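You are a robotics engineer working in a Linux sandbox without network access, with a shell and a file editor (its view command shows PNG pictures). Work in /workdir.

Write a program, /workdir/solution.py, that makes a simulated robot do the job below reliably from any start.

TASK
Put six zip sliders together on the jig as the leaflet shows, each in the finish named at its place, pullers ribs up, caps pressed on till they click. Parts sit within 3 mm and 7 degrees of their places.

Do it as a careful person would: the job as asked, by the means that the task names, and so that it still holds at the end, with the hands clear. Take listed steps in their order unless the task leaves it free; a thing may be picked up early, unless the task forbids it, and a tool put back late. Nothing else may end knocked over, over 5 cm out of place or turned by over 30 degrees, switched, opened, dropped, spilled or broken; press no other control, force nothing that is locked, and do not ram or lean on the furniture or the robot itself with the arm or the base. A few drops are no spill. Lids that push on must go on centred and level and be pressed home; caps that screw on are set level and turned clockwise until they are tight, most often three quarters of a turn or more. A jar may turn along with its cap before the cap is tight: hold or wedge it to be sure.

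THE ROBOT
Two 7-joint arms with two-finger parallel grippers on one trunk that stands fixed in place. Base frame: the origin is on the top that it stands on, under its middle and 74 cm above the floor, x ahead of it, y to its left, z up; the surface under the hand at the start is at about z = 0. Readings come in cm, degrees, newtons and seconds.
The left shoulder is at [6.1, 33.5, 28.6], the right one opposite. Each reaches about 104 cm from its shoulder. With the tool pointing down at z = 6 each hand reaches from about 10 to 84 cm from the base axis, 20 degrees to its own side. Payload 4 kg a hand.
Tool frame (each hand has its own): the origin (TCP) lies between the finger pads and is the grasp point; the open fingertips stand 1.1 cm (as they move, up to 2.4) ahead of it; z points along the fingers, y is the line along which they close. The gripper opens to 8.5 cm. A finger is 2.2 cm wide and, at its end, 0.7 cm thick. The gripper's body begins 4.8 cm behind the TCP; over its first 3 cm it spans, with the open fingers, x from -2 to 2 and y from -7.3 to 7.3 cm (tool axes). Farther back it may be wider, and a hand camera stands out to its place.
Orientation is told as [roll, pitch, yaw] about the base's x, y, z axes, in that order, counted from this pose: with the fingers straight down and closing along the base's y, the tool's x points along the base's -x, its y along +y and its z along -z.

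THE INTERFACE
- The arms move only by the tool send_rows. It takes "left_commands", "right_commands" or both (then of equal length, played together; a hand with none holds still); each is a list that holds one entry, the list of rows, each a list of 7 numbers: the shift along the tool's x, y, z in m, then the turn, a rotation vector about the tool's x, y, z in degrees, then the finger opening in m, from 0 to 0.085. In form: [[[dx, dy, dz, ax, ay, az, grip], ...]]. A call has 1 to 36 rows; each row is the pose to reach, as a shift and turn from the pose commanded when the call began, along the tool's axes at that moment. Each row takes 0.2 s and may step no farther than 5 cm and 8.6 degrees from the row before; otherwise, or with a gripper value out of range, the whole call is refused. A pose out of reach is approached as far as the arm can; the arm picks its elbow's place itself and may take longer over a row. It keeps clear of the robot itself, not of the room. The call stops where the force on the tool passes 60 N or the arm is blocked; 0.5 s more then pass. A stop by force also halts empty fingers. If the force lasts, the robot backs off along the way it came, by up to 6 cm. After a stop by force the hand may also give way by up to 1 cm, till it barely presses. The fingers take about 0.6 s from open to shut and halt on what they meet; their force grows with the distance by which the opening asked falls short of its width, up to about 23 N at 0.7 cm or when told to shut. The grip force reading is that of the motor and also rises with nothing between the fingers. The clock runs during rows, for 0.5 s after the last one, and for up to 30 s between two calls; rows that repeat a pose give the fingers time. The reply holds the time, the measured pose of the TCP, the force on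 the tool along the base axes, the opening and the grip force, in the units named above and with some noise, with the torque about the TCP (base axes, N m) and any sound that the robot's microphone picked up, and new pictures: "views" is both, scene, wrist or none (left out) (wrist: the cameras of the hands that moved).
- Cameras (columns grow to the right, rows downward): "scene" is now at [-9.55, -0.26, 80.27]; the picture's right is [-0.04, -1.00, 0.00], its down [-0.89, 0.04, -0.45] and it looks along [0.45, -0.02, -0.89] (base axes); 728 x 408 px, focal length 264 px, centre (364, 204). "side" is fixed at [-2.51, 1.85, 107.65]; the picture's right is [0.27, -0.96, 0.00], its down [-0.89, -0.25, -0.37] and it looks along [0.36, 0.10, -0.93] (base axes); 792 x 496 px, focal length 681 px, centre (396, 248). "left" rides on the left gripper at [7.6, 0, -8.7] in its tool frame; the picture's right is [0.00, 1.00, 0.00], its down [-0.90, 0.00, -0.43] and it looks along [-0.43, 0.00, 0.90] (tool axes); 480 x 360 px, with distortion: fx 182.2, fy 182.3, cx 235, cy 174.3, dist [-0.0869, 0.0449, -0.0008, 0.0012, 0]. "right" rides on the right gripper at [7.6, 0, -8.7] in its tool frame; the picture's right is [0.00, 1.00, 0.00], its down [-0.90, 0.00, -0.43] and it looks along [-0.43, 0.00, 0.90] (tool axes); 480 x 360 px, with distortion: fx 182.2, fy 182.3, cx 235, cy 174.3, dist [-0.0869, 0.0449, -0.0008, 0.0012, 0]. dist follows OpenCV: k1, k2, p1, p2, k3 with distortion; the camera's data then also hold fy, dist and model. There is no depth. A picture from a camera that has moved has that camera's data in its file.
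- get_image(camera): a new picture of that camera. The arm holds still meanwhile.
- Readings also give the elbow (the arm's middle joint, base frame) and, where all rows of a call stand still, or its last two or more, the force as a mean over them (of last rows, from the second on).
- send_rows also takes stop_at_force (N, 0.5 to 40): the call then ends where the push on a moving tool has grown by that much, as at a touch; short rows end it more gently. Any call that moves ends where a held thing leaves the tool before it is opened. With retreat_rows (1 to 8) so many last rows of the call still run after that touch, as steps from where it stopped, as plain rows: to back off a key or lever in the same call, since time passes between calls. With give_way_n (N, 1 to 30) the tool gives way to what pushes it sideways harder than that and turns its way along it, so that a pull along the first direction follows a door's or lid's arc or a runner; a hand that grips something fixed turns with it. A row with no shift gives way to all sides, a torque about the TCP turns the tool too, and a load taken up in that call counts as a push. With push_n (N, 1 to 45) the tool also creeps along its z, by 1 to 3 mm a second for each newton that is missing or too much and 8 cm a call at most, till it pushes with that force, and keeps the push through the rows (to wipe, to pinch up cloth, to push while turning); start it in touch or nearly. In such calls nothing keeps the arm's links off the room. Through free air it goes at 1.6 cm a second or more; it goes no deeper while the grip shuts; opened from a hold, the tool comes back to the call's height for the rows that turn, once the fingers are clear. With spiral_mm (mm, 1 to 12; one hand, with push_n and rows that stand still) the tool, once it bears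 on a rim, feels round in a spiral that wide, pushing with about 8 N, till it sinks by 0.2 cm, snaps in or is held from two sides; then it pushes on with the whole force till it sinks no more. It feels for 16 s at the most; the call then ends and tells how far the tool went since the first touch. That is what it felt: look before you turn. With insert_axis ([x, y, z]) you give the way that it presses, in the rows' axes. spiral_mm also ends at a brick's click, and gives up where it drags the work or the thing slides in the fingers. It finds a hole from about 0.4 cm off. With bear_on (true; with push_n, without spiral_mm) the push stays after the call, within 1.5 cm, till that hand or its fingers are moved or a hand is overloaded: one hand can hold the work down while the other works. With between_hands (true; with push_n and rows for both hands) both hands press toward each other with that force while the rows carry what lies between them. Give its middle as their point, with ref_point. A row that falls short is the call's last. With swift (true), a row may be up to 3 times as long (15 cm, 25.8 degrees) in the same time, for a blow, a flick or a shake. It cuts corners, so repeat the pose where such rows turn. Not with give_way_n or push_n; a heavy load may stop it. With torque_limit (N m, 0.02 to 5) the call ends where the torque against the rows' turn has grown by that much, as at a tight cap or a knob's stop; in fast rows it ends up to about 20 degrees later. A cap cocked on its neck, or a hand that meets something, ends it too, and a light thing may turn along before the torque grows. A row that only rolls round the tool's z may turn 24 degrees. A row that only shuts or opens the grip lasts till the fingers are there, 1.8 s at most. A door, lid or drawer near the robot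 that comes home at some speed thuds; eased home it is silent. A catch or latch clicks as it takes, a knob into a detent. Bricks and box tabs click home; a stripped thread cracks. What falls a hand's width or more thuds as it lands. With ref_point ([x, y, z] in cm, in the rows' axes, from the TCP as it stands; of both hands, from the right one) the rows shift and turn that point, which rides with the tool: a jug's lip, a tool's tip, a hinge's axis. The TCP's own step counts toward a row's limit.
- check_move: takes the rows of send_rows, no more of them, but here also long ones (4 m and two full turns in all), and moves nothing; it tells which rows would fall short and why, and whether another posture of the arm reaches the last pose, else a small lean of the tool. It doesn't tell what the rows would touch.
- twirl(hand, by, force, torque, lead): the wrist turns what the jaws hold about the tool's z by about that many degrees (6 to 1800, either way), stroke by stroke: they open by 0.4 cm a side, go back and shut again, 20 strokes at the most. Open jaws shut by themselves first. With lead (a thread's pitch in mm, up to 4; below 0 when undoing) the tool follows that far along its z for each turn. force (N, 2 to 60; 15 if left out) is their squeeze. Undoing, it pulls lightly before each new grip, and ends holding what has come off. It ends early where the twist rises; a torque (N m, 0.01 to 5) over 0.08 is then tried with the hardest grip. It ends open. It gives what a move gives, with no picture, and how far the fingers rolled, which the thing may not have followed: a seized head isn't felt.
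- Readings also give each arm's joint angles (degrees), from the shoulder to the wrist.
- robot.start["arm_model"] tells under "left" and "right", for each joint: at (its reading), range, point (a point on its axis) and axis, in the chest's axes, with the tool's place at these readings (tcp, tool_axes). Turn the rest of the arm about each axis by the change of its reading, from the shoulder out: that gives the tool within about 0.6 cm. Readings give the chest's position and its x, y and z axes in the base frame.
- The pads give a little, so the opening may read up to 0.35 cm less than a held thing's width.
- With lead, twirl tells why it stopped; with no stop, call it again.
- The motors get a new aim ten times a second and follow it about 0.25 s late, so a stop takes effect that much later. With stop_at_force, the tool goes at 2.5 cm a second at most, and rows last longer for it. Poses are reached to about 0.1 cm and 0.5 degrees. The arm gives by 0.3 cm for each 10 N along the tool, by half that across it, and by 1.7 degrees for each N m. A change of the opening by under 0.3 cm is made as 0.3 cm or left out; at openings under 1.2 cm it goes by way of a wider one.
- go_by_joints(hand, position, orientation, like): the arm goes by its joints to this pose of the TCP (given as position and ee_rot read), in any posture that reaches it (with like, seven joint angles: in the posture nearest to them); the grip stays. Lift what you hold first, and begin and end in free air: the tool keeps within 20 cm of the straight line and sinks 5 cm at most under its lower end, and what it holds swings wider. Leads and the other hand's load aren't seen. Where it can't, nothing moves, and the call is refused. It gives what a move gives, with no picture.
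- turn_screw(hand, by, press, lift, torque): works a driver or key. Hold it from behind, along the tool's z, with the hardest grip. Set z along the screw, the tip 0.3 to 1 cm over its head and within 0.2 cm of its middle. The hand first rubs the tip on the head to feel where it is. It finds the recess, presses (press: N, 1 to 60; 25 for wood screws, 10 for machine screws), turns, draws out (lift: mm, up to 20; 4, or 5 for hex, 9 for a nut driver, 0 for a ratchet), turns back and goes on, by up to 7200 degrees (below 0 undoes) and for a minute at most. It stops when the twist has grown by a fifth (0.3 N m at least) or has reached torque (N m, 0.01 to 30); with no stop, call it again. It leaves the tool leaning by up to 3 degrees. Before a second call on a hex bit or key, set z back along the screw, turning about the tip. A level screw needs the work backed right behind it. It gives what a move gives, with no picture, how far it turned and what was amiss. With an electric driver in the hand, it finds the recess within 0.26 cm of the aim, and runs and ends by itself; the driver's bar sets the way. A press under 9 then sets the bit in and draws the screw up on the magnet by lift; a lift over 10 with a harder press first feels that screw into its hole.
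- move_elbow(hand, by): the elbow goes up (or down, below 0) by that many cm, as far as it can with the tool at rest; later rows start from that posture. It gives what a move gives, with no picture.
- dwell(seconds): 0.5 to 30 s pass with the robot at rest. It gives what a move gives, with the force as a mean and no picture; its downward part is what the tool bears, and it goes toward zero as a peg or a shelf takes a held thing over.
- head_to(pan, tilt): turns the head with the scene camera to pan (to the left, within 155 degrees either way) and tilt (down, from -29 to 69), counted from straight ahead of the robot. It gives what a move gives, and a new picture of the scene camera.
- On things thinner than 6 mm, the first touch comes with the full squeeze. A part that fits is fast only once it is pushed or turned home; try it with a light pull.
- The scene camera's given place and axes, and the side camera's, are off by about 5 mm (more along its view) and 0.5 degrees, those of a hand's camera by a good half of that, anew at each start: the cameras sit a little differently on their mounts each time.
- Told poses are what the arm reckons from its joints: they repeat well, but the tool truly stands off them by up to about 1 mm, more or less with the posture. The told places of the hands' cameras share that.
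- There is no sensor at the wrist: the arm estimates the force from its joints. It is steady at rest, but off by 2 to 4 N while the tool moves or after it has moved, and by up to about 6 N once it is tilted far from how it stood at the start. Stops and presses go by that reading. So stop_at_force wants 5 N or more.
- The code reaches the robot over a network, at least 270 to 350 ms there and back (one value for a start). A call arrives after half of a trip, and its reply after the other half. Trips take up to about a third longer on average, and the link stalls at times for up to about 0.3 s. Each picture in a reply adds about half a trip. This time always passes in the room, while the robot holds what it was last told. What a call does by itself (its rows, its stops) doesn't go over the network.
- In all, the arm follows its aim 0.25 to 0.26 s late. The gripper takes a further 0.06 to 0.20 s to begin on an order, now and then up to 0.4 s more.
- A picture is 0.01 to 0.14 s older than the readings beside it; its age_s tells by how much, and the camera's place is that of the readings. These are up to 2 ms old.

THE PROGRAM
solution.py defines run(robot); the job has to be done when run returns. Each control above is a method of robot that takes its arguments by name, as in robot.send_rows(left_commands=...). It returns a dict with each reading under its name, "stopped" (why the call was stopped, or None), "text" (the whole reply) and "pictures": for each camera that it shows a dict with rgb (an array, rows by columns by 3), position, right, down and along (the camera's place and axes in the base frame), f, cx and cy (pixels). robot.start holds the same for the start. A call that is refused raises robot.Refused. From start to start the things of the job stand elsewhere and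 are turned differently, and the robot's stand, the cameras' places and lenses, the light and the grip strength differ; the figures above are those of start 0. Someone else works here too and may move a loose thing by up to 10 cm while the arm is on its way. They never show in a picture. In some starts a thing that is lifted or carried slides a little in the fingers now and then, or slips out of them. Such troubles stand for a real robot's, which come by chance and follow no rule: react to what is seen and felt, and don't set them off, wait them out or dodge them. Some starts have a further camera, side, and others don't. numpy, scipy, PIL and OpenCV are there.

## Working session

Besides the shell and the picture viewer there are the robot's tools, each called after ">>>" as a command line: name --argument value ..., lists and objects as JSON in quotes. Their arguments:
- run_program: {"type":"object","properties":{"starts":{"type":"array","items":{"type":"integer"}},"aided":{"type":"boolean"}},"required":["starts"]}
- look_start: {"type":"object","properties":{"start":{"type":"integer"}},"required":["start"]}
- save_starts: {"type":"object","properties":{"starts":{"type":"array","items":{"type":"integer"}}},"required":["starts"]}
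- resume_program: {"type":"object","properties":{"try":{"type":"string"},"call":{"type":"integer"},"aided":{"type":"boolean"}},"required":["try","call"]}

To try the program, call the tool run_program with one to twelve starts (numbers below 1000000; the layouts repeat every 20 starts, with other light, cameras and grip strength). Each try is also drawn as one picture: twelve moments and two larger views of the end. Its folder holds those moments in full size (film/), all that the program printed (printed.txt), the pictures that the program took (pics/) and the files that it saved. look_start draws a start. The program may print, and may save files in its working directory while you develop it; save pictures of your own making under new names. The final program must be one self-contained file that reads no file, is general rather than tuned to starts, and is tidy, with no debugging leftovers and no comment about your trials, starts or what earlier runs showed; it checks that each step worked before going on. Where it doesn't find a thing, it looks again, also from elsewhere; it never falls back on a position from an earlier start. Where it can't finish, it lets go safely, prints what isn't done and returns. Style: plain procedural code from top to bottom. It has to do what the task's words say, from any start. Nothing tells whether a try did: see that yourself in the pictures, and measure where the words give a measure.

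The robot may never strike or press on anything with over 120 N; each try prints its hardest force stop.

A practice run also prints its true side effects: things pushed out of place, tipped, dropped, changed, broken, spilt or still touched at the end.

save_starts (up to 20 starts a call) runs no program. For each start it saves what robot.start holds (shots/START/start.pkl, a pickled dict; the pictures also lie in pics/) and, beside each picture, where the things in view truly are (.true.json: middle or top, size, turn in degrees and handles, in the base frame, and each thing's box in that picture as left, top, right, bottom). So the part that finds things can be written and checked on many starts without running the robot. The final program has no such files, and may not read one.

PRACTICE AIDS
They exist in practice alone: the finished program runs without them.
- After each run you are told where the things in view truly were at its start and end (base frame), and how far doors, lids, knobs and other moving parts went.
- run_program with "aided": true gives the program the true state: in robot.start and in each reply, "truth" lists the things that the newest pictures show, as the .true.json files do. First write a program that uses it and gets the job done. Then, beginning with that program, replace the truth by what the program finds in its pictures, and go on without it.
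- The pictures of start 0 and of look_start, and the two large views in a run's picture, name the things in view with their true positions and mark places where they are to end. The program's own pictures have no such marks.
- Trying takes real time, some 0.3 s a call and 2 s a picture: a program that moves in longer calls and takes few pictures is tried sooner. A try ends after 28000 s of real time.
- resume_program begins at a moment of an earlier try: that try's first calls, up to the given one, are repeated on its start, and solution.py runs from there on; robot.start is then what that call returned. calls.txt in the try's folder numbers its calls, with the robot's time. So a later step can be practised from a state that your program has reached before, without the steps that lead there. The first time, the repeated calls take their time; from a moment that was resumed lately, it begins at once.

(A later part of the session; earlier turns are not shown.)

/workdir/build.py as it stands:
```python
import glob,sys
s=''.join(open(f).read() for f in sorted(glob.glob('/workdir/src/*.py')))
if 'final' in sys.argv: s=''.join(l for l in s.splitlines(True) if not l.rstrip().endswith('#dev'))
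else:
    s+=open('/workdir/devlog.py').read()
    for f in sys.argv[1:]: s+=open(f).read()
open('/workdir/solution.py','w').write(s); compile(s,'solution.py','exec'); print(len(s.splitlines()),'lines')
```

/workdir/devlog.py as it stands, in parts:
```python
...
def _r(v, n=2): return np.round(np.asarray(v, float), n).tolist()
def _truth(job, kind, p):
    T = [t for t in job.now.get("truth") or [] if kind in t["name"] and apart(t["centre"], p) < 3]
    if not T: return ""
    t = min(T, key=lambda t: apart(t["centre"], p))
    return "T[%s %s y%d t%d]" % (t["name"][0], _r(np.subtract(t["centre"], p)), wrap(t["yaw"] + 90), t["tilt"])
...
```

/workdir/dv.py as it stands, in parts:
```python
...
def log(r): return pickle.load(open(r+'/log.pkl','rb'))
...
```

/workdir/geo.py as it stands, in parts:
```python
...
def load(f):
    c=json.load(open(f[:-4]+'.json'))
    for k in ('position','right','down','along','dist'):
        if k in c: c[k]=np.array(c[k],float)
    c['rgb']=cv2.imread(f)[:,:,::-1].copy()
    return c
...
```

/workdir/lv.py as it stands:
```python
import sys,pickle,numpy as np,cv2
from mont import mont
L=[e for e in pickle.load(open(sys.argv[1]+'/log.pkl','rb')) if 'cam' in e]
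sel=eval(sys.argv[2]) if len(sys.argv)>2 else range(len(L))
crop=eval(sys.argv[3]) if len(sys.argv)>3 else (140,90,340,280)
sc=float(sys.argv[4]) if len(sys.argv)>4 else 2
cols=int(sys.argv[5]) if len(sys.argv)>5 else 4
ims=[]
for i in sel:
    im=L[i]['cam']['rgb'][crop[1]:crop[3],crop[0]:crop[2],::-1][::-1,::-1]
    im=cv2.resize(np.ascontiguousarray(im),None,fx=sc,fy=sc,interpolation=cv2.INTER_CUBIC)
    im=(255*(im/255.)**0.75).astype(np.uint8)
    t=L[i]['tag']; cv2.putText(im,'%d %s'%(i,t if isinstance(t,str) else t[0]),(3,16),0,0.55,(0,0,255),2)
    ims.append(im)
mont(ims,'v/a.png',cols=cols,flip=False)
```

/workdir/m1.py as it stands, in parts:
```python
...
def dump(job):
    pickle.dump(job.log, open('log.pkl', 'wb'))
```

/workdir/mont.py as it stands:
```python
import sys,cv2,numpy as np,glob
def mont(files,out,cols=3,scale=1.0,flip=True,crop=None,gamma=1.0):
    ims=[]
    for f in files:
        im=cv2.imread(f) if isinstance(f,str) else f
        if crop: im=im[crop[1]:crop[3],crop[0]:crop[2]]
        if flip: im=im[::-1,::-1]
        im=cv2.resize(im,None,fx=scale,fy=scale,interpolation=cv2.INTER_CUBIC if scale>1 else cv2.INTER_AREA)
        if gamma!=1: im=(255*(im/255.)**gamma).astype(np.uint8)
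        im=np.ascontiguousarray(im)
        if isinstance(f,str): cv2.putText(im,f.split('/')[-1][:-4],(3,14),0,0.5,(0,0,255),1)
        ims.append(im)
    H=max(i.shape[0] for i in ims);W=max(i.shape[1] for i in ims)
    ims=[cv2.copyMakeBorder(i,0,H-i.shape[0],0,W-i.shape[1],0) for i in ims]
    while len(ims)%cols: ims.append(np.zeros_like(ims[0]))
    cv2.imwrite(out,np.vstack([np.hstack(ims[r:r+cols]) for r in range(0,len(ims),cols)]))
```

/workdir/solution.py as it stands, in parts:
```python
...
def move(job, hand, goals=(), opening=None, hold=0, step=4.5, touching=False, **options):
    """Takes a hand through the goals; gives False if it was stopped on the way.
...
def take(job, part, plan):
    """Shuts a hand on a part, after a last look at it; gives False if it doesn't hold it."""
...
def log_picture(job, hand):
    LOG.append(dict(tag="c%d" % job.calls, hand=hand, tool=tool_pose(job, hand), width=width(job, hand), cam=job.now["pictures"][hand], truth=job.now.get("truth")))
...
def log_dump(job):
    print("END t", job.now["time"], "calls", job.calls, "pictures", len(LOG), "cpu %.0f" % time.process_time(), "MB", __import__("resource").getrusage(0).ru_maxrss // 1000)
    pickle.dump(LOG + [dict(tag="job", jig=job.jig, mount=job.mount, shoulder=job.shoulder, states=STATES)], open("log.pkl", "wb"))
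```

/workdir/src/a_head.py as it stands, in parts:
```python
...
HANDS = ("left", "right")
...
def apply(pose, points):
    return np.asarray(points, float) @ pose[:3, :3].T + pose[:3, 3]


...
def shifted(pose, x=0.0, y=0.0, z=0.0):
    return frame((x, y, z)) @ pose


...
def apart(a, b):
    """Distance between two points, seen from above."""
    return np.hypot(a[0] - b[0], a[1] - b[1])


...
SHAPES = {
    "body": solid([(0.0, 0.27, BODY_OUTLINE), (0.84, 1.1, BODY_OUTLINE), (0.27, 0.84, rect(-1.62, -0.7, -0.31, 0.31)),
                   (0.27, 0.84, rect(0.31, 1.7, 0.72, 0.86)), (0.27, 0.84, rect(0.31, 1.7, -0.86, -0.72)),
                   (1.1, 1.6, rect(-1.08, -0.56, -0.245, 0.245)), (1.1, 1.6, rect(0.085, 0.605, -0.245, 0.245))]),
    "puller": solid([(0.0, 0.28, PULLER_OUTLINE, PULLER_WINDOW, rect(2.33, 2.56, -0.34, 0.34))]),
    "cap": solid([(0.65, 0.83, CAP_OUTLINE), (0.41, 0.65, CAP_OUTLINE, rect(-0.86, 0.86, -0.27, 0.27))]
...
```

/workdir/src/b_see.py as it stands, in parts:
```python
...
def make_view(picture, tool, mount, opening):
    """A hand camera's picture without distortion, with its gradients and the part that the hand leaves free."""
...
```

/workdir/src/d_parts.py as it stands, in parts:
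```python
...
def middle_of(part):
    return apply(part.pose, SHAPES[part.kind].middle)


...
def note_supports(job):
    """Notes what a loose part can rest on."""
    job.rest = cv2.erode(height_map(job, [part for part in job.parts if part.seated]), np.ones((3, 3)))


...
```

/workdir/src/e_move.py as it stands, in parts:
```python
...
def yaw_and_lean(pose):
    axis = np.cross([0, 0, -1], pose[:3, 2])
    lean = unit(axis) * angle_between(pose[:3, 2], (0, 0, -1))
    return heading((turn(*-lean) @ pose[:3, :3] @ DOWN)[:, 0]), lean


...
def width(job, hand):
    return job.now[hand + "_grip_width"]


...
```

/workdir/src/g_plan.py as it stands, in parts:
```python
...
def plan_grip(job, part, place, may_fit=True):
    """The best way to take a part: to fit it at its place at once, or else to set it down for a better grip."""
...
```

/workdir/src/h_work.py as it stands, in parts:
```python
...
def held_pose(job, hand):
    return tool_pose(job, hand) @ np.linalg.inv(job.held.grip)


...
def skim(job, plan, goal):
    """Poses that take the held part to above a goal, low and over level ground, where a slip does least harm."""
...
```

>>> run_program --starts '[42,44]' --aided true

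```text
start 42: the program ran to its end; ended at 1410 s after 600 calls; force stops 0; side effects: none; picture: runs/018_start42/film.png
truly, at the start (base frame, cm): gold slider body middle [25.2, 18.6, 1.7], turned -144.0 degrees; gold slider puller middle [44.5, 1.2, 1.9], turned -93.0 degrees; black slider body middle [35.2, 22.2, 1.7], turned 145.0 degrees; black slider puller middle [44.5, -19.6, 1.9], turned -92.0 degrees; silver slider body middle [46.0, 25.2, 1.7], turned 35.0 degrees; silver slider puller middle [44.5, 6.6, 1.9], turned -88.0 degrees; black slider body middle [46.2, 18.1, 1.7], turned 68.0 degrees; black slider puller middle [44.5, -3.8, 1.9], turned -89.0 degrees; silver slider body middle [23.2, 27.7, 0.8], turned -100.0 degrees; silver slider puller middle [44.5, -14.1, 1.9], turned -87.0 degrees; gold slider body middle [38.3, 31.9, 0.8], turned 143.0 degrees; gold slider puller middle [44.5, -9.1, 1.9], turned -91.0 degrees; gold slider cap middle [42.0, -29.1, 1.3], turned -83.0 degrees; black slider cap middle [24.1, -39.0, 1.3], turned -153.0 degrees; silver slider cap middle [37.9, -38.4, 1.3], turned -22.0 degrees; black slider cap middle [32.4, -32.2, 1.3], turned 52.0 degrees
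truly, at the end (base frame, cm): gold slider body middle [31.0, 7.5, 2.7], turned -89.0 degrees; gold slider puller middle [33.6, 7.6, 3.2], turned -90.0 degrees; black slider body middle [31.0, 1.9, 2.7], turned -90.0 degrees; black slider puller middle [33.6, -9.3, 3.2], turned -90.0 degrees; silver slider body middle [31.1, -3.7, 2.7], turned -90.0 degrees; silver slider puller middle [33.7, -3.7, 3.2], turned -90.0 degrees; black slider body middle [30.9, -9.3, 2.7], turned -90.0 degrees; black slider puller middle [33.6, 1.9, 3.2], turned -90.0 degrees; silver slider body middle [31.0, -14.9, 2.7], turned -90.0 degrees; silver slider puller middle [33.7, -14.9, 3.2], turned -90.0 degrees; gold slider body middle [31.1, -20.5, 2.7], turned -90.0 degrees; gold slider puller middle [33.7, -20.5, 3.2], turned -90.0 degrees; gold slider cap middle [30.8, 7.5, 3.4], turned -89.0 degrees; black slider cap middle [30.8, 1.9, 3.4], turned -90.0 degrees; silver slider cap middle [30.8, -3.7, 3.4], turned -90.0 degrees; black slider cap middle [30.7, -9.3, 3.4], turned -90.0 degrees
y [0.01, -0.05, 0.0] [0.0, -0.0, -0.2] s1.9 [0.43, 0.37, 0.48] T[b [0.06, -0.01, 0.0] y0 t0]
  seat p222 puller [0.0, 0.01, 0.02] [-1.1, 1.9, -0.5] s3.9 [0.45, 0.41, 0.42] T[b [0.03, 0.04, 0.04] y0 t0]
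  check 0.03 [0.45]
  shut c533 [27.13, -6.36, 4.53] F [0.6, 0.1, -0.4] w 0.93 
  in hand p224 [0.02, -0.0, -0.0] [-0.0, -2.0, -0.0] s0.4 [0.64] T[b [-0.01, 0.01, 0.01] y0 t1]
  over [0.03 0.03 0.64] c539 [30.83, -9.26, 6.28] F [1.7, 0.0, -1.3] w 0.93 
  set 0.10 c540 [30.74, -9.33, 5.74] F [1.1, -1.7, 1.3] w 0.93 
  press 0.30: 0.12 c545 [30.87, -9.23, 6.33] F [-0.1, 0.1, 9.2] w 0.0 
  press 0.70: -0.01 c546 [30.87, -9.23, 6.2] F [-1.3, -1.1, 17.1] w 0.0 SNAP
PLAN t1295 c547 4 silver cap [27.01, -29.07, 1.3] y-8 t0 left w0.9 o2.5 cost 3.1 lean 0 FIT
  check 0.11 [0.53]
  shut c552 [26.99, -29.07, 3.48] F [0.1, -1.1, -0.2] w 0.93 
  in hand p226 [0.07, 0.0, -0.0] [-0.0, 0.5, -0.0] s0.8 [0.74] 
  over [-0.03  0.05  0.71] c557 [30.72, -14.78, 6.3] F [0.4, -0.6, -0.2] w 0.93 
  set 0.12 c558 [30.77, -14.84, 5.71] F [-0.6, -0.5, 1.5] w 0.93 
  press 0.30: 0.14 c563 [30.87, -14.85, 6.35] F [-1.6, 1.2, 6.9] w 0.0 
  press 0.70: 0.11 c564 [30.87, -14.87, 6.32] F [-2.0, 2.4, 13.5] w 0.0 
  press 0.95: 0.00 c565 [30.87, -14.84, 6.21] F [-3.0, 3.0, 17.5] w 0.0 SNAP
PLAN t1335 c566 5 gold cap [43.64, -38.04, 1.31] y160 t0 right w0.9 o2.5 cost 6.5 lean 0 stop [27.24, -17.66, 2.36] y-180 t0
  check 0.05 [0.65]
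  shut c571 [43.64, -38.04, 3.52] F [0.6, 0.4, 0.5] w 0.93 
  set down c574 [27.25, -17.63, 4.54] F [1.0, 0.4, -2.1] w 0.93 
  again p230 [27.2, -17.6] gold cap [27.2, -17.63, 2.3] y0 t0 flat s2.8 tr1.7 [0.56, 0.54, 0.38] [1.3, -0.2] 
PLAN t1367 c579 5 gold cap [27.2, -17.63, 2.3] y0 t0 right w0.9 o2.5 cost 0.2 lean 0 FIT
  holder [-0.08  0.03 -0.  ] [0.3  0.26 0.24]
  seat p233 body [-0.03, -0.02, -0.0] [-0.0, -0.0, 0.2] s4.3 [0.64, 0.57, 0.47] T[g [0.12, -0.05, 0.0] y0 t0]
  seat p233 puller [0.02, 0.01, -0.07] [-0.8, 1.8, -0.2] s11.2 [0.72, 0.7, 0.59] T[g [0.07, 0.03, 0.13] y0 t0]
  check 0.03 [0.7]
  shut c586 [27.17, -17.6, 4.5] F [1.3, 0.1, -1.1] w 0.93 
  in hand p235 [0.08, -0.0, -0.0] [0.0, 0.8, -0.0] s0.7 [0.64] 
  over [-0.07  0.03  0.63] c591 [30.55, -20.42, 6.25] F [0.9, -0.5, -0.7] w 0.93 
  set 0.11 c592 [30.67, -20.5, 5.73] F [-0.1, -1.6, -1.5] w 0.93 
  press 0.30: 0.08 c597 [30.77, -20.4, 6.29] F [-1.1, 0.3, 12.5] w 0.0 
  press 0.70: -0.01 c598 [30.78, -20.43, 6.2] F [-2.4, -0.6, 19.4] w 0.0 SNAP
END t 1406.6 calls 599 pictures 236 cpu 90 MB 555

start 44: the program ran to its end; ended at 14045 s after 7915 calls; force stops 0; side effects: none; picture: runs/018_start44/film.png
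truly, at the start (base frame, cm): gold slider body middle [47.6, 20.4, 1.7], turned 35.0 degrees; gold slider puller middle [44.5, 1.2, 1.9], turned -93.0 degrees; black slider body middle [25.9, 23.7, 1.7], turned -9.0 degrees; black slider puller middle [44.5, -19.6, 1.9], turned -92.0 degrees; silver slider body middle [46.7, 25.1, 1.7], turned 95.0 degrees; silver slider puller middle [44.5, 6.6, 1.9], turned -88.0 degrees; black slider body middle [41.2, 19.3, 1.7], turned 12.0 degrees; black slider puller middle [44.5, -3.8, 1.9], turned -89.0 degrees; silver slider body middle [28.9, 16.4, 1.7], turned -27.0 degrees; silver slider puller middle [44.5, -14.1, 1.9], turned -87.0 degrees; gold slider body middle [36.8, 32.6, 0.8], turned -67.0 degrees; gold slider puller middle [44.5, -9.1, 1.9], turned -91.0 degrees; gold slider cap middle [45.1, -31.8, 1.3], turned -110.0 degrees; black slider cap middle [23.7, -33.6, 1.3], turned -14.0 degrees; silver slider cap middle [38.4, -35.6, 1.3], turned -145.0 degrees; black slider cap middle [34.5, -29.1, 1.3], turned -79.0 degrees
truly, at the end (base frame, cm): gold slider body middle [24.3, -15.6, 3.1], turned -86.0 degrees; gold slider puller middle [44.4, 2.8, 1.9], turned -94.0 degrees; black slider body middle [26.1, 25.5, 1.7], turned -10.0 degrees; black slider puller middle [44.2, -18.0, 1.9], turned -93.0 degrees; silver slider body middle [27.2, 1.6, 3.9], turned -87.0 degrees; silver slider puller middle [44.5, 8.3, 1.9], turned -89.0 degrees; black slider body middle [41.4, 21.0, 1.7], turned 11.0 degrees; black slider puller middle [44.4, -2.2, 1.9], turned -90.0 degrees; silver slider body middle [27.8, 8.9, 1.7], turned 1.0 degrees; silver slider puller middle [28.8, 2.0, 5.1], turned 157.0 degrees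; gold slider body middle [26.5, 12.8, 1.7], turned -24.0 degrees; gold slider puller middle [44.3, -7.5, 1.9], turned -92.0 degrees; gold slider cap middle [44.6, -30.1, 1.3], turned -111.0 degrees; black slider cap middle [22.8, -31.9, 1.3], turned -6.0 degrees; silver slider cap middle [38.3, -37.5, 1.3], turned -134.0 degrees; black slider cap middle [34.7, -37.5, 1.3], turned -78.0 degrees
d out of reach, approached as far as the arm can: row 1 (row 1: the arm would meet the robot's body; short by 2"]
  !! call 7906 right [7.71, -40.68, 10.73] aim [36.0, -48.0, 28.0] None ["right hand out of reach, approached as far as the arm can: row 1 (row 1: the arm would meet the robot's body; short by 2"]
  !! call 7908 right [7.7, -40.69, 10.73] aim [36.0, -48.0, 28.0] None ["right hand out of reach, approached as far as the arm can: row 1 (row 1: the arm would meet the robot's body; short by 2"]
  !! call 7909 right [7.7, -40.69, 10.73] aim [36.0, -48.0, 28.0] None ["right hand out of reach, approached as far as the arm can: row 1 (row 1: the arm would meet the robot's body; short by 2"]
  !! call 7910 right [7.7, -40.69, 10.73] aim [36.0, -48.0, 28.0] None ["right hand out of reach, approached as far as the arm can: row 1 (row 1: the arm would meet the robot's body; short by 2"]
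  examine p2361 [32.6, 5.1] None
END t 14031.9 calls 7911 pictures 2362 cpu 2089 MB 1880
  !! call 7913 right [7.7, -40.69, 10.73] aim [36.0, -48.0, 28.0] None ["right hand out of reach, approached as far as the arm can: row 1 (row 1: the arm would meet the robot's body; short by 2"]
  !! call 7914 right [7.7, -40.69, 10.73] aim [36.0, -48.0, 28.0] None ["right hand out of reach, approached as far as the arm can: row 1 (row 1: the arm would meet the robot's body; short by 2"]
  !! call 7915 right [7.7, -40.69, 10.73] aim [36.0, -48.0, 28.0] None ["right hand out of reach, approached as far as the arm can: row 1 (row 1: the arm would meet the robot's body; short by 2"]
Not done: the gold body at place 1 from the left.
Not done: the gold puller at place 1 from the left.
Not done: the gold cap at place 1 from the left.
Not done: the black body at place 2 from the left.
Not done: the black puller at place 2 from the left.
Not done: the black cap at place 2 from the left.
Not done: the silver body at place 3 from the left.
Not done: the silver puller at place 3 from the left.
Not done: the silver cap at place 3 from the left.
Not done: the black body at place 4 from the left.
Not done: the black puller at place 4 from the left.
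Not done: the black cap at place 4 from the left.
Not done: the silver body at place 5 from the left.
Not done: the silver puller at place 5 from the left.
Not done: the silver cap at place 5 from the left.
Not done: the gold body at place 6 from the left.
Not done: the gold puller at place 6 from the left.
Not done: the gold cap at place 6 from the left.
```

```bash
cd /workdir; sed -n 24,62p runs/018_start44/printed.txt | cut -c1-210; ls -la runs/018_start44; grep -c . runs/018_start44/printed.txt
```

```text
  examine p65 [44.1, -37.1] gold cap [43.32, -37.76, 1.3] y41 t0 flat s2.4 tr1.5 [0.5, 0.46, 0.59] [1.5, -0.4] 
jig [32.82, -6.34, 1.9] ['g', 'b', 's', 'b', 's', 'g'] t 243.6 missing set() 18
PLAN t243 c83 0 gold body [36.84, 32.66, 0.78] y23 t0 left w1.7 o3.3 cost 6.4 lean 0 stop [27.2, 7.65, 2.74] y0 t0
  check 0.02 [0.73]
  shut c88 [38.2, 33.16, 2.58] F [-0.4, -1.1, -0.8] w 1.76 
lost gold body [26.9, 8.5, 3.8]
  examine p72 [26.9, 8.5] None
  seat p72 body [-2.37, -0.04, 0.0] [0.0, 0.0, 0.8] s-2.2 [0.14, 0.18, 0.21] T[s [-0.88, -0.31, -1.0] y91 t0]
  examine p72 [29.7, 8.5] None
  examine p72 [28.9, 10.5] None
  examine p72 [26.9, 11.3] None
  examine p72 [24.9, 10.5] gold body [26.45, 10.95, 2.29] y67 t26 LEAN s2.4 tr0.7 [0.45, 0.64, 0.56] [1.5, -0.4] T[g [-0.05, -0.05, -0.59] y67 t0]
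  examine p72 [24.1, 8.5] None
  examine p72 [24.9, 6.6] None
  examine p72 [26.9, 5.7] None
  seat p72 body [-2.37, -0.04, 0.0] [0.0, 0.0, 0.8] s-2.2 [0.14, 0.18, 0.21] T[s [-0.88, -0.31, -1.0] y91 t0]
  examine p72 [28.9, 6.6] None
  examine p72 [27.0, 9.0] gold body [26.45, 10.96, 2.29] y67 t26 LEAN s2.4 tr0.7 [0.45, 0.64, 0.56] [1.5, -0.4] T[g [-0.05, -0.06, -0.59] y67 t0]
  examine p72 [27.2, 6.2] None
  examine p72 [28.6, 6.2] None
  examine p72 [27.0, 12.0] gold body [26.45, 10.95, 2.29] y67 t26 LEAN s2.4 tr0.7 [0.45, 0.64, 0.56] [1.5, -0.4] T[g [-0.05, -0.05, -0.59] y67 t0]
  examine p75 [37.0, 5.3] None
  examine p86 [43.0, 23.7] silver body [42.18, 23.64, 1.68] y-175 t0 flat s9.0 tr2.5 [0.75, 0.52, 0.73] [0.0, 0.2] T[s [0.02, -0.04, 0.02] y-175 t0]
  examine p89 [26.8, 12.0] gold cap [26.22, 11.69, 1.33] y65 t0 flat s1.1 tr0.6 [0.29, 0.45, 0.43] [1.1, -0.2] 
  examine p89 [26.6, 9.4] None
  examine p92 [26.8, 6.2] None
  examine p95 [36.8, 5.5] None
  examine p98 [36.7, -25.7] None
  examine p98 [37.5, -27.9] None
  examine p101 [25.5, -28.2] None
  examine p104 [26.6, 9.4] None
  examine p104 [26.8, 12.0] None
  examine p104 [26.8, 6.2] None
  examine p107 [25.5, -28.2] None
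  examine p110 [37.5, -27.9] black cap [37.13, -28.38, 1.32] y1 t0 flat s0.8 tr0.7 [0.59, 0.24, 0.42] [-0.6, -0.5] T[b [-2.63, -1.12, -0.02] y-2 t0]
  examine p110 [36.7, -25.7] None
  examine p113 [36.8, 5.5] None
  examine p116 [31.9, -25.5] None
  examine p119 [49.7, -38.9] None
total 1206176
drwxr-xr-x  4 agent agent       4096 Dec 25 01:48 .
drwxr-xr-x 29 agent agent       4096 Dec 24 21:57 ..
-rw-r--r--  1 agent agent     190632 Jan  1  1970 calls.txt
drwxr-xr-x  2 agent agent       4096 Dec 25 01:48 film
-rw-r--r--  1 agent agent    1208191 Jan  1  1970 film.png
-rw-r--r--  1 agent agent 1232343902 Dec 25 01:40 log.pkl
drwxr-xr-x  2 agent agent     208896 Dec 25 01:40 pics
-rw-r--r--  1 agent agent    1059902 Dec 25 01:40 printed.txt
-rw-r--r--  1 agent agent      78515 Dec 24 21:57 solution.py
6284
```

View /workdir/runs/018_start44/film.png

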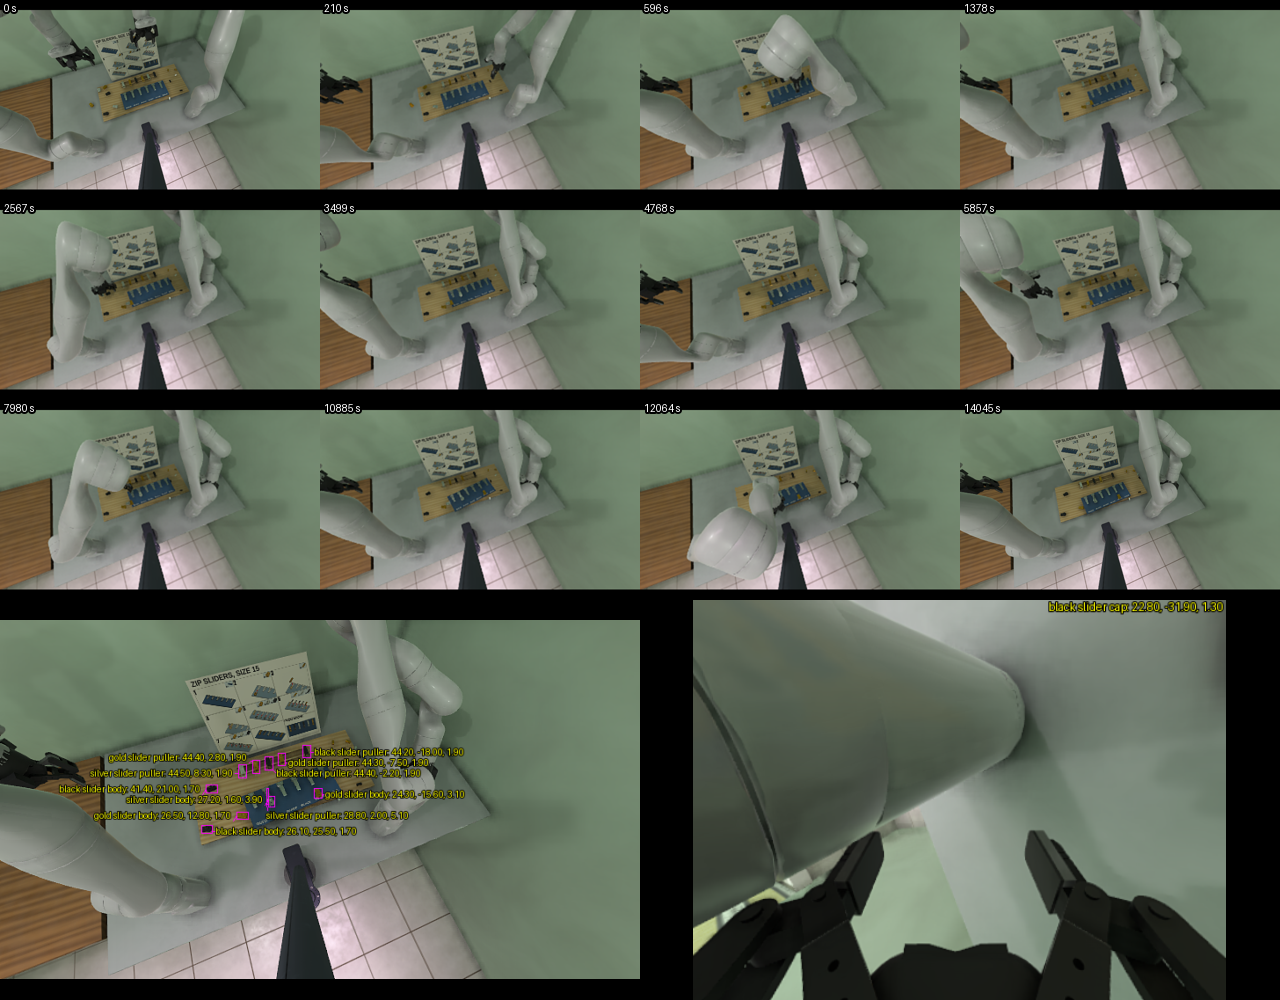

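```bash
cd /workdir; python - <<'E'
import pickle
L=pickle.load(open('runs/018_start44/log.pkl','rb'))
L[-1]['states']=L[-1]['states'][:3]
pickle.dump(L[:260]+L[-1:],open('runs/018_start44/log.pkl','wb'))
for i in (65,66,67,70):
    print(i,L[i]['tag'],L[i]['tool'][:3,3].round(1),[(t['name'][:9],t['centre']) for t in L[i]['truth'] if 'body' in t['name'] or 'slider' not in t['name']])
E
rm -rf runs/018_start44/pics; sed -n 84,96p runs/018_start44/calls.txt; grep -n '!!' runs/018_start44/printed.txt | head -12 | cut -c1-250; python lv.py runs/018_start44 "[66,67,68,72]" "(0,0,480,360)" 1.4 2
```

```text
65 c83 [ 42.9 -37.5   7.6] [('gold slid', [47.6, 20.4, 1.7]), ('black sli', [25.9, 23.7, 1.7]), ('silver sl', [42.2, 23.7, 1.7]), ('black sli', [41.2, 19.3, 1.7]), ('silver sl', [28.9, 16.4, 1.7]), ('gold slid', [36.8, 32.6, 0.8])]
66 c85 [38.2 33.3  6. ] [('gold slid', [47.6, 20.4, 1.7]), ('black sli', [25.9, 23.7, 1.7]), ('silver sl', [42.2, 23.7, 1.7]), ('black sli', [41.2, 19.3, 1.7]), ('silver sl', [28.9, 16.4, 1.7]), ('gold slid', [36.8, 32.6, 0.8])]
67 c92 [20.9 18.8 17. ] [('gold slid', [47.6, 20.3, 1.7]), ('black sli', [25.9, 23.6, 1.7]), ('silver sl', [42.2, 23.6, 1.7]), ('black sli', [41.2, 19.2, 1.7]), ('silver sl', [27.8, 7.3, 1.7]), ('gold slid', [26.4, 10.9, 1.7])]
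70 c95 [23.3 17.7  8.6] [('gold slid', [47.6, 20.3, 1.7]), ('black sli', [25.9, 23.6, 1.7]), ('silver sl', [42.2, 23.6, 1.7]), ('black sli', [41.2, 19.2, 1.7]), ('silver sl', [27.8, 7.3, 1.7]), ('gold slid', [26.4, 10.9, 1.7])]
84 250.9 s send_rows
85 254.6 s send_rows
86 256.9 s send_rows
87 258.3 s send_rows
88 260.6 s send_rows
89 261.9 s send_rows
90 266.8 s send_rows
91 267.8 s send_rows
92 270.5 s send_rows
93 273.1 s send_rows
94 275.6 s send_rows
95 278.2 s send_rows
96 280.5 s send_rows
67:  !! call 167 right [12.75, -45.2, 8.49] aim [12.2, -45.4, 8.5] None ['right hand out of reach, approached as far as the arm can: row 16 (row 16: joint 1, 7 at its end (1 is at the shoulder);']
71:  !! call 177 right [13.39, 19.2, 7.71] aim [10.9, 22.0, 7.6] None ['right hand out of reach, approached as far as the arm can: row 9 (row 9: the arm would meet the other arm; short by 3.8 ']
72:  !! call 181 right [18.35, 27.14, 7.57] aim [11.4, 30.8, 7.6] None ['right hand out of reach, approached as far as the arm can: row 2 (row 2: the arm would meet the other arm; short by 3.4 ']
75:  !! call 188 right [10.79, -43.27, 14.46] aim [-0.4, -41.1, 8.7] None ["right hand out of reach, approached as far as the arm can: row 14 (row 14: the arm would meet the robot's body; short by"]
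76:  !! call 191 right [7.93, -40.12, 8.69] aim [5.6, -34.7, 8.7] None ["right hand out of reach, approached as far as the arm can: row 1 (row 1: the arm would meet the robot's body; short by 1"]
79:  !! call 193 right [8.2, -40.25, 8.89] aim [36.0, -48.0, 28.0] None ["right hand out of reach, approached as far as the arm can: row 1 (row 1: the arm would meet the robot's body; short by 1"]
80:  !! call 194 right [8.18, -40.25, 8.89] aim [36.0, -48.0, 28.0] None ["right hand out of reach, approached as far as the arm can: row 1 (row 1: the arm would meet the robot's body; short by 1"]
81:  !! call 195 right [8.19, -40.25, 8.89] aim [36.0, -48.0, 28.0] None ["right hand out of reach, approached as far as the arm can: row 1 (row 1: the arm would meet the robot's body; short by 1"]
85:  !! call 206 right [8.18, -40.25, 8.89] aim [36.0, -48.0, 28.0] None ["right hand out of reach, approached as far as the arm can: row 1 (row 1: the arm would meet the robot's body; short by 1"]
86:  !! call 207 right [8.18, -40.25, 8.89] aim [36.0, -48.0, 28.0] None ["right hand out of reach, approached as far as the arm can: row 1 (row 1: the arm would meet the robot's body; short by 1"]
87:  !! call 208 right [8.18, -40.25, 8.89] aim [36.0, -48.0, 28.0] None ["right hand out of reach, approached as far as the arm can: row 1 (row 1: the arm would meet the robot's body; short by 1"]
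88:  !! call 210 right [8.19, -40.24, 8.89] aim [36.0, -48.0, 28.0] None ["right hand out of reach, approached as far as the arm can: row 1 (row 1: the arm would meet the robot's body; short by 1"]
```

View /workdir/v/a.png

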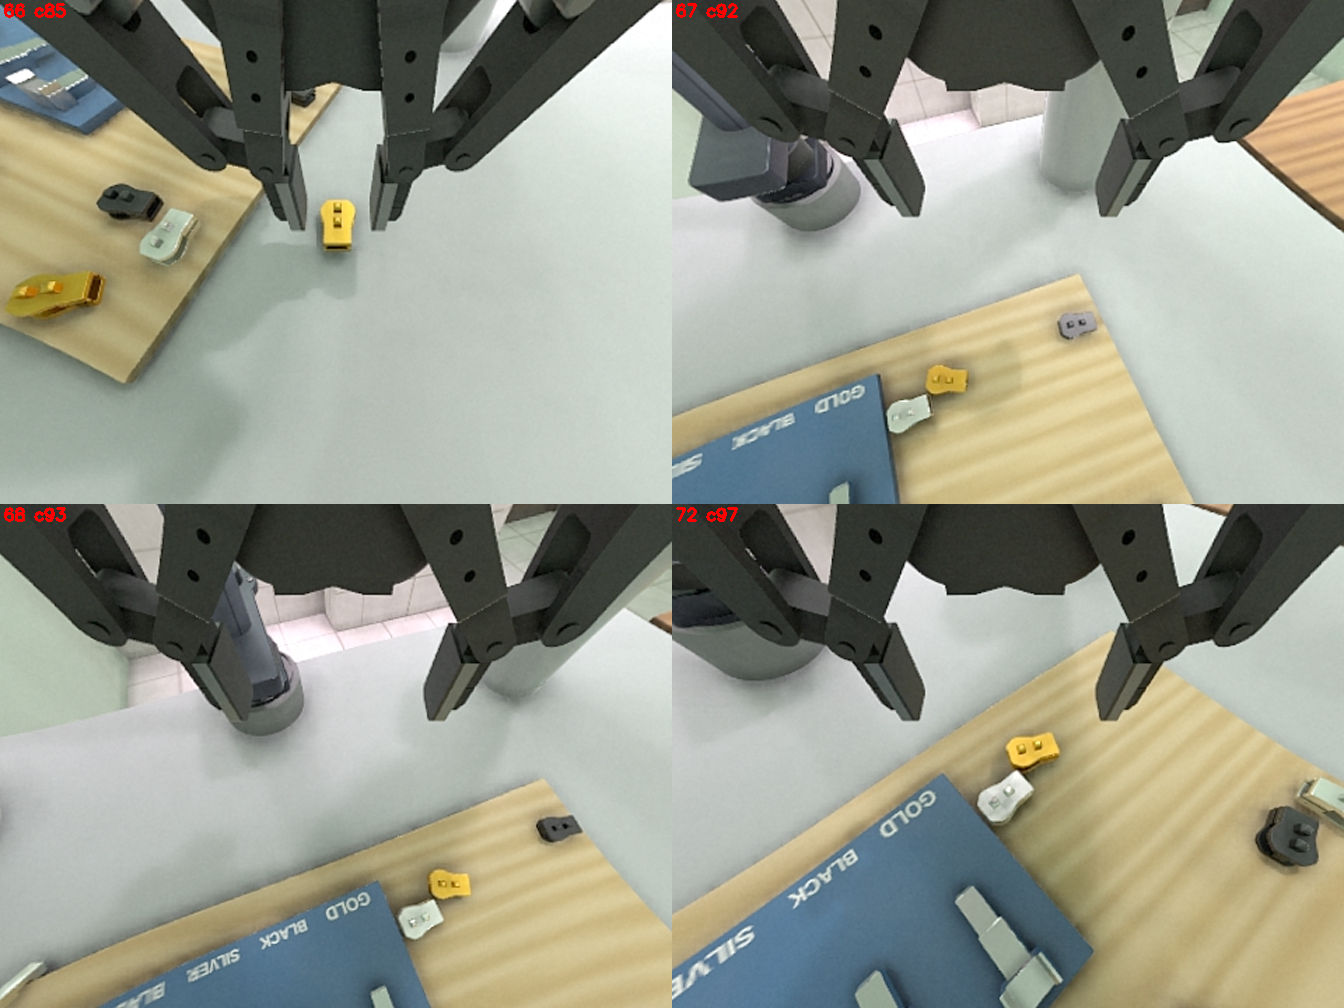

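```bash
cd /workdir; cat >> dv.py <<'E'
def load_state(run,i=None,call=None):
    L=log(run); S=L[-1]['states']
    c,s=S[i] if i is not None else [x for x in S if x[0]==call][-1]
    job=SimpleNamespace(**pickle.loads(s)); job.fresh=job.look=None; note_supports(job)
    job.now={'time':0,'left_joint angles':[0]*7,'right_joint angles':[0]*7}
    e=next(e for e in L if 'cam' in e)
    job.lens={h:make_view(e['cam'],np.eye(4),job.mount[h],8.5) for h in HANDS}
    return job,L
E
cat > t17.py <<'E'
from dv import *
job,L=load_state('runs/018_start44',0)
for p in job.parts:
    if p.kind=='body': print(p.finish,middle_of(p))
part=min(job.parts,key=lambda p:apart(middle_of(p),(36.8,32.6)))
plan=plan_grip(job,part,job.places[0]); part.grip=plan.grip; job.held=part; job.aim['left']=shifted(plan.pose,z=.8)
P=skim(job,plan,shifted(plan.stop,z=.9))
for p in P: print(p[:3,3],apply(p@np.linalg.inv(part.grip),[SHAPES['body'].middle*(1,1,0)])[0],round(yaw_and_lean(p)[0]))
E
python t17.py
```

```text
gold [36.84 32.66  0.78]
silver [46.67 25.14  1.67]
black [25.91 23.73  1.68]
gold [47.58 20.46  1.67]
black [41.18 19.34  1.67]
silver [28.93 16.43  1.66]
[38.22 33.25  3.28] [36.84 32.66  0.7 ] -157
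[37.63 31.65  3.28] [36.23 31.1   0.7 ] -158
[37.03 30.05  4.18] [35.62 29.53  1.6 ] -160
[36.44 28.45  4.18] [35.01 27.97  1.6 ] -161
[35.84 26.85  4.18] [34.41 26.4   1.6 ] -163
[35.25 25.25  4.18] [33.8  24.84  1.6 ] -164
[34.65 23.65  4.18] [33.2  23.27  1.6 ] -166
[34.05 22.05  4.18] [32.59 21.71  1.6 ] -167
[33.46 20.45  5.24] [31.99 20.15  2.66] -168
[32.86 18.85  5.74] [31.39 18.58  3.16] -170
[32.27 17.25  5.74] [30.79 17.02  3.16] -171
[31.67 15.65  5.74] [30.19 15.46  3.16] -173
[31.08 14.05  5.74] [29.59 13.9   3.16] -174
[30.48 12.45  5.74] [28.99 12.33  3.16] -176
[29.89 10.85  5.77] [28.39 10.77  3.19] -177
[29.29  9.25  5.77] [27.79  9.21  3.19] -178
[28.7   7.65  5.77] [27.2   7.65  3.19] -180
```

```bash
cd /workdir; cat > mkres.py <<'E'
"""mkres.py RUN CALL [extra.py...] : builds solution.py that goes on from a saved state"""
import sys,base64,zlib,subprocess
from dv import *
job,L=load_state(sys.argv[1],call=int(sys.argv[2]))
d={k:v for k,v in vars(job).items() if k not in('now','rest')}
d['lens']={h:SimpleNamespace(pose=v.pose,focal=v.focal,centre=v.centre,free=v.free) for h,v in job.lens.items()}
open('/tmp/res.py','w').write('''

import base64, zlib
def begin(robot):
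    job = SimpleNamespace(**pickle.loads(zlib.decompress(base64.b64decode(%r))))
    job.robot, job.now = robot, robot.start
    upgrade(job)
    note_supports(job)
    return job
def upgrade(job): pass
def get_bearings(job): return []
_take_stock = take_stock
def take_stock(job, views, doubts=()):
    if views: _take_stock(job, views, doubts)
'''%base64.b64encode(zlib.compress(pickle.dumps(d))))
subprocess.run(['python','build.py','/tmp/res.py']+sys.argv[3:])
E
cat > x1.py <<'E'
def run(robot):
    job = begin(robot)
    part=min(job.parts,key=lambda p:apart(middle_of(p),(36.8,32.6)))
    plan=plan_grip(job,part,job.places[0])
    take(job,part,plan); hand=plan.hand
    move(job, hand, [shifted(job.aim[hand], z=0.8)], step=0.4, touching=True); print(job.now['text'][:900])
    move(job, hand, skim(job, plan, shifted(plan.stop,z=.9)) + [shifted(plan.stop,z=.9)], hold=1, views='wrist'); print(job.now['text'][:900])
    log_picture(job,hand); print([(t['name'][:9],t['centre'],t['tilt']) for t in job.now['truth'] if 'body' in t['name']])
    log_dump(job)
E
python mkres.py runs/018_start44 83 x1.py
```

```text
1544 lines
```

>>> resume_program --try "018_start44" --call 83 --aided true

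```text
start 44: the program ran to its end; ended at 262 s after 7 calls; force stops 0; side effects: zs body5 is still touched; zs body5 does not stay where it was left; picture: runs/019_start44/film.png
truly, at the start (base frame, cm): gold slider body middle [47.6, 20.4, 1.7], turned 35.0 degrees; gold slider puller middle [44.5, 1.2, 1.9], turned -93.0 degrees; black slider body middle [25.9, 23.7, 1.7], turned -9.0 degrees; black slider puller middle [44.5, -19.6, 1.9], turned -92.0 degrees; silver slider body middle [46.7, 25.1, 1.7], turned 95.0 degrees; silver slider puller middle [44.5, 6.6, 1.9], turned -88.0 degrees; black slider body middle [41.2, 19.3, 1.7], turned 12.0 degrees; black slider puller middle [44.5, -3.8, 1.9], turned -89.0 degrees; silver slider body middle [28.9, 16.4, 1.7], turned -27.0 degrees; silver slider puller middle [44.5, -14.1, 1.9], turned -87.0 degrees; gold slider body middle [36.8, 32.6, 0.8], turned -67.0 degrees; gold slider puller middle [44.5, -9.1, 1.9], turned -91.0 degrees; gold slider cap middle [45.1, -31.8, 1.3], turned -110.0 degrees; black slider cap middle [23.7, -33.6, 1.3], turned -14.0 degrees; silver slider cap middle [38.4, -35.6, 1.3], turned -145.0 degrees; black slider cap middle [34.5, -29.1, 1.3], turned -79.0 degrees
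truly, at the end (base frame, cm): gold slider body middle [47.6, 20.4, 1.7], turned 35.0 degrees; gold slider puller middle [44.5, 1.2, 1.9], turned -93.0 degrees; black slider body middle [25.9, 23.7, 1.7], turned -9.0 degrees; black slider puller middle [44.5, -19.6, 1.9], turned -92.0 degrees; silver slider body middle [42.2, 23.7, 1.7], turned 95.0 degrees; silver slider puller middle [44.5, 6.6, 1.9], turned -88.0 degrees; black slider body middle [41.2, 19.3, 1.7], turned 12.0 degrees; black slider puller middle [44.5, -3.8, 1.9], turned -89.0 degrees; silver slider body middle [28.3, 16.1, 1.7], turned -24.0 degrees; silver slider puller middle [44.5, -14.1, 1.9], turned -87.0 degrees; gold slider body middle [27.5, 7.9, 2.9], turned -89.0 degrees; gold slider puller middle [44.5, -9.1, 1.9], turned -91.0 degrees; gold slider cap middle [45.1, -31.8, 1.3], turned -110.0 degrees; black slider cap middle [23.7, -33.6, 1.3], turned -14.0 degrees; silver slider cap middle [38.4, -35.6, 1.3], turned -145.0 degrees; black slider cap middle [34.5, -29.1, 1.3], turned -79.0 degrees
  check 0.06 [0.7]
  shut c88 [38.28, 33.28, 2.54] F [-0.5, 0.5, -0.5] w 1.73 
time: 257.2
left_position: [38.29, 33.29, 3.36]
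left_ee_rot: [0.1, 0.2, -156.8]
left_contact_force: [-1.2, 0.4, -1.5]
left_moment: [-0.09, -0.32, -0.16]
left_grip_width: 1.73
left_grasp_force: 31.2
left_joint angles: [-15.7, 34.3, -20.0, 129.1, 32.2, 21.1, -54.7]
left_elbow: [28.5, 39.9, 63.5]
right_position: [36.07, -48.02, 28.05]
right_ee_rot: [0.0, -0.1, 160.3]
right_contact_force: [0.5, 0.8, -2.2]
right_moment: [0.09, -0.01, -0.05]
right_grip_width: 8.52
right_grasp_force: 0.1
right_joint angles: [-54.4, 7.8, -31.3, 104.5, 4.3, 68.9, 2.1]
right_elbow: [8.61, -37.8, 70.29]
left joints allow a turn about the tool's z of: [270.0, -220.0]
chest position: [0.01, -0.01, 28.57]
chest axes: [[1.0, 0.0, 0.0], [0.0, 1.0, 0.0], [0.0, 0.0, 1.0]]
head pan, tilt: [-21.5, 65.5]
time: 261.9
left_position: [28.9, 7.64, 5.46]
left_ee_rot: [0.0, 0.1, -179.3]
left_contact_force: [-0.7, 0.1, -0.8]
left_moment: [0.07, -0.13, -0.06]
left_grip_width: 1.15
left_grasp_force: 32.0
left_joint angles: [29.8, 32.9, -24.4, 124.7, 28.8, 27.9, -77.3]
left_elbow: [25.92, 22.31, 64.11]
right_position: [36.07, -48.02, 28.05]
right_ee_rot: [0.0, -0.1, 160.3]
right_contact_force: [0.4, 0.7, -2.2]
right_moment: [0.1, -0.03, -0.05]
right_grip_width: 8.52
right_grasp_force: 0.1
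right_joint angles: [-54.4, 7.8, -31.3, 104.5, 4.3, 68.9, 2.1]
right_elbow: [8.61, -37.8, 70.29]
left joints allow a turn about the tool's z of: [300.0, -200.0]
chest position: [0.01, -0.01, 28.57]
chest axes: [[1.0, 0.0, 0.0], [0.0, 1.0, 0.0], [0.0, 0.0, 1.0]]
head pan, tilt: [-21.5, 65.5]
[('gold slid', [47.6, 20.4, 1.7], 0), ('black sli', [25.9, 23.7, 1.7], 0), ('silver sl', [42.2, 23.7, 1.7], 0), ('black sli', [41.2, 19.3, 1.7], 0), ('silver sl', [28.3, 16.1, 1.7], 0), ('gold slid', [27.5, 7.9, 2.9], 7)]
END t 261.9 calls 90 pictures 2 cpu 1 MB 161
```

```bash
cd /workdir; cat > x1.py <<'E'
def tell(job, part, hand):
    log_picture(job,hand); p=apply(held_pose(job,hand),SHAPES['body'].middle)
    print(job.now['time'],_r(p),width(job,hand),_truth(job,'body',p),[t['centre'] for t in job.now['truth'] if 'silver slider body' in t['name']], job.now['stopped'])
def run(robot):
    global CARRY_GAP
    job = begin(robot)
    part=min(job.parts,key=lambda p:apart(middle_of(p),(36.8,32.6)))
    plan=plan_grip(job,part,job.places[0])
    take(job,part,plan); hand=plan.hand
    move(job, hand, [shifted(job.aim[hand], z=0.8)], step=0.4, touching=True)
    CARRY_GAP=2.2
    P=skim(job, plan, shifted(plan.stop,z=.9))
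    move(job, hand, P, hold=1, views='wrist'); tell(job,part,hand)
    for k in range(3):
        move(job, hand, P[::-1] if k%2==0 else P, hold=1, views='wrist'); tell(job,part,hand)
    log_dump(job)
E
python mkres.py runs/018_start44 83 x1.py
```

```text
1551 lines
```

>>> resume_program --try "018_start44" --call 83 --aided true

```text
start 44: the program ran to its end; ended at 276 s after 10 calls; force stops 0; side effects: zs body5 is still touched; picture: runs/020_start44/film.png
truly, at the start (base frame, cm): gold slider body middle [47.6, 20.4, 1.7], turned 35.0 degrees; gold slider puller middle [44.5, 1.2, 1.9], turned -93.0 degrees; black slider body middle [25.9, 23.7, 1.7], turned -9.0 degrees; black slider puller middle [44.5, -19.6, 1.9], turned -92.0 degrees; silver slider body middle [46.7, 25.1, 1.7], turned 95.0 degrees; silver slider puller middle [44.5, 6.6, 1.9], turned -88.0 degrees; black slider body middle [41.2, 19.3, 1.7], turned 12.0 degrees; black slider puller middle [44.5, -3.8, 1.9], turned -89.0 degrees; silver slider body middle [28.9, 16.4, 1.7], turned -27.0 degrees; silver slider puller middle [44.5, -14.1, 1.9], turned -87.0 degrees; gold slider body middle [36.8, 32.6, 0.8], turned -67.0 degrees; gold slider puller middle [44.5, -9.1, 1.9], turned -91.0 degrees; gold slider cap middle [45.1, -31.8, 1.3], turned -110.0 degrees; black slider cap middle [23.7, -33.6, 1.3], turned -14.0 degrees; silver slider cap middle [38.4, -35.6, 1.3], turned -145.0 degrees; black slider cap middle [34.5, -29.1, 1.3], turned -79.0 degrees
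truly, at the end (base frame, cm): gold slider body middle [47.6, 20.4, 1.7], turned 35.0 degrees; gold slider puller middle [44.5, 1.2, 1.9], turned -93.0 degrees; black slider body middle [25.9, 23.7, 1.7], turned -9.0 degrees; black slider puller middle [44.5, -19.6, 1.9], turned -92.0 degrees; silver slider body middle [42.2, 23.7, 1.7], turned 95.0 degrees; silver slider puller middle [44.5, 6.6, 1.9], turned -88.0 degrees; black slider body middle [41.2, 19.3, 1.7], turned 12.0 degrees; black slider puller middle [44.5, -3.8, 1.9], turned -89.0 degrees; silver slider body middle [28.9, 16.4, 1.7], turned -27.0 degrees; silver slider puller middle [44.5, -14.1, 1.9], turned -87.0 degrees; gold slider body middle [36.9, 32.7, 3.0], turned -67.0 degrees; gold slider puller middle [44.5, -9.1, 1.9], turned -91.0 degrees; gold slider cap middle [45.1, -31.8, 1.3], turned -110.0 degrees; black slider cap middle [23.7, -33.6, 1.3], turned -14.0 degrees; silver slider cap middle [38.4, -35.6, 1.3], turned -145.0 degrees; black slider cap middle [34.5, -29.1, 1.3], turned -79.0 degrees
  check 0.02 [0.68]
  shut c88 [38.28, 33.26, 2.57] F [-0.4, 1.6, -0.5] w 1.73 
261.6 [27.0, 7.65, 5.27] 1.73 T[g [0.0, -0.05, 0.03] y0 t0] [[42.2, 23.7, 1.7], [28.9, 16.4, 1.7]] None
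266.3 [36.79, 32.68, 3.11] 1.73 T[g [0.01, 0.02, 0.09] y23 t1] [[42.2, 23.7, 1.7], [28.9, 16.4, 1.7]] None
271.0 [27.08, 7.61, 5.33] 1.73 T[g [0.02, -0.01, -0.03] y0 t2] [[42.2, 23.7, 1.7], [28.9, 16.4, 1.7]] None
275.6 [36.91, 32.72, 3.01] 1.73 T[g [-0.01, -0.02, -0.01] y23 t2] [[42.2, 23.7, 1.7], [28.9, 16.4, 1.7]] None
END t 275.6 calls 93 pictures 5 cpu 1 MB 161
```

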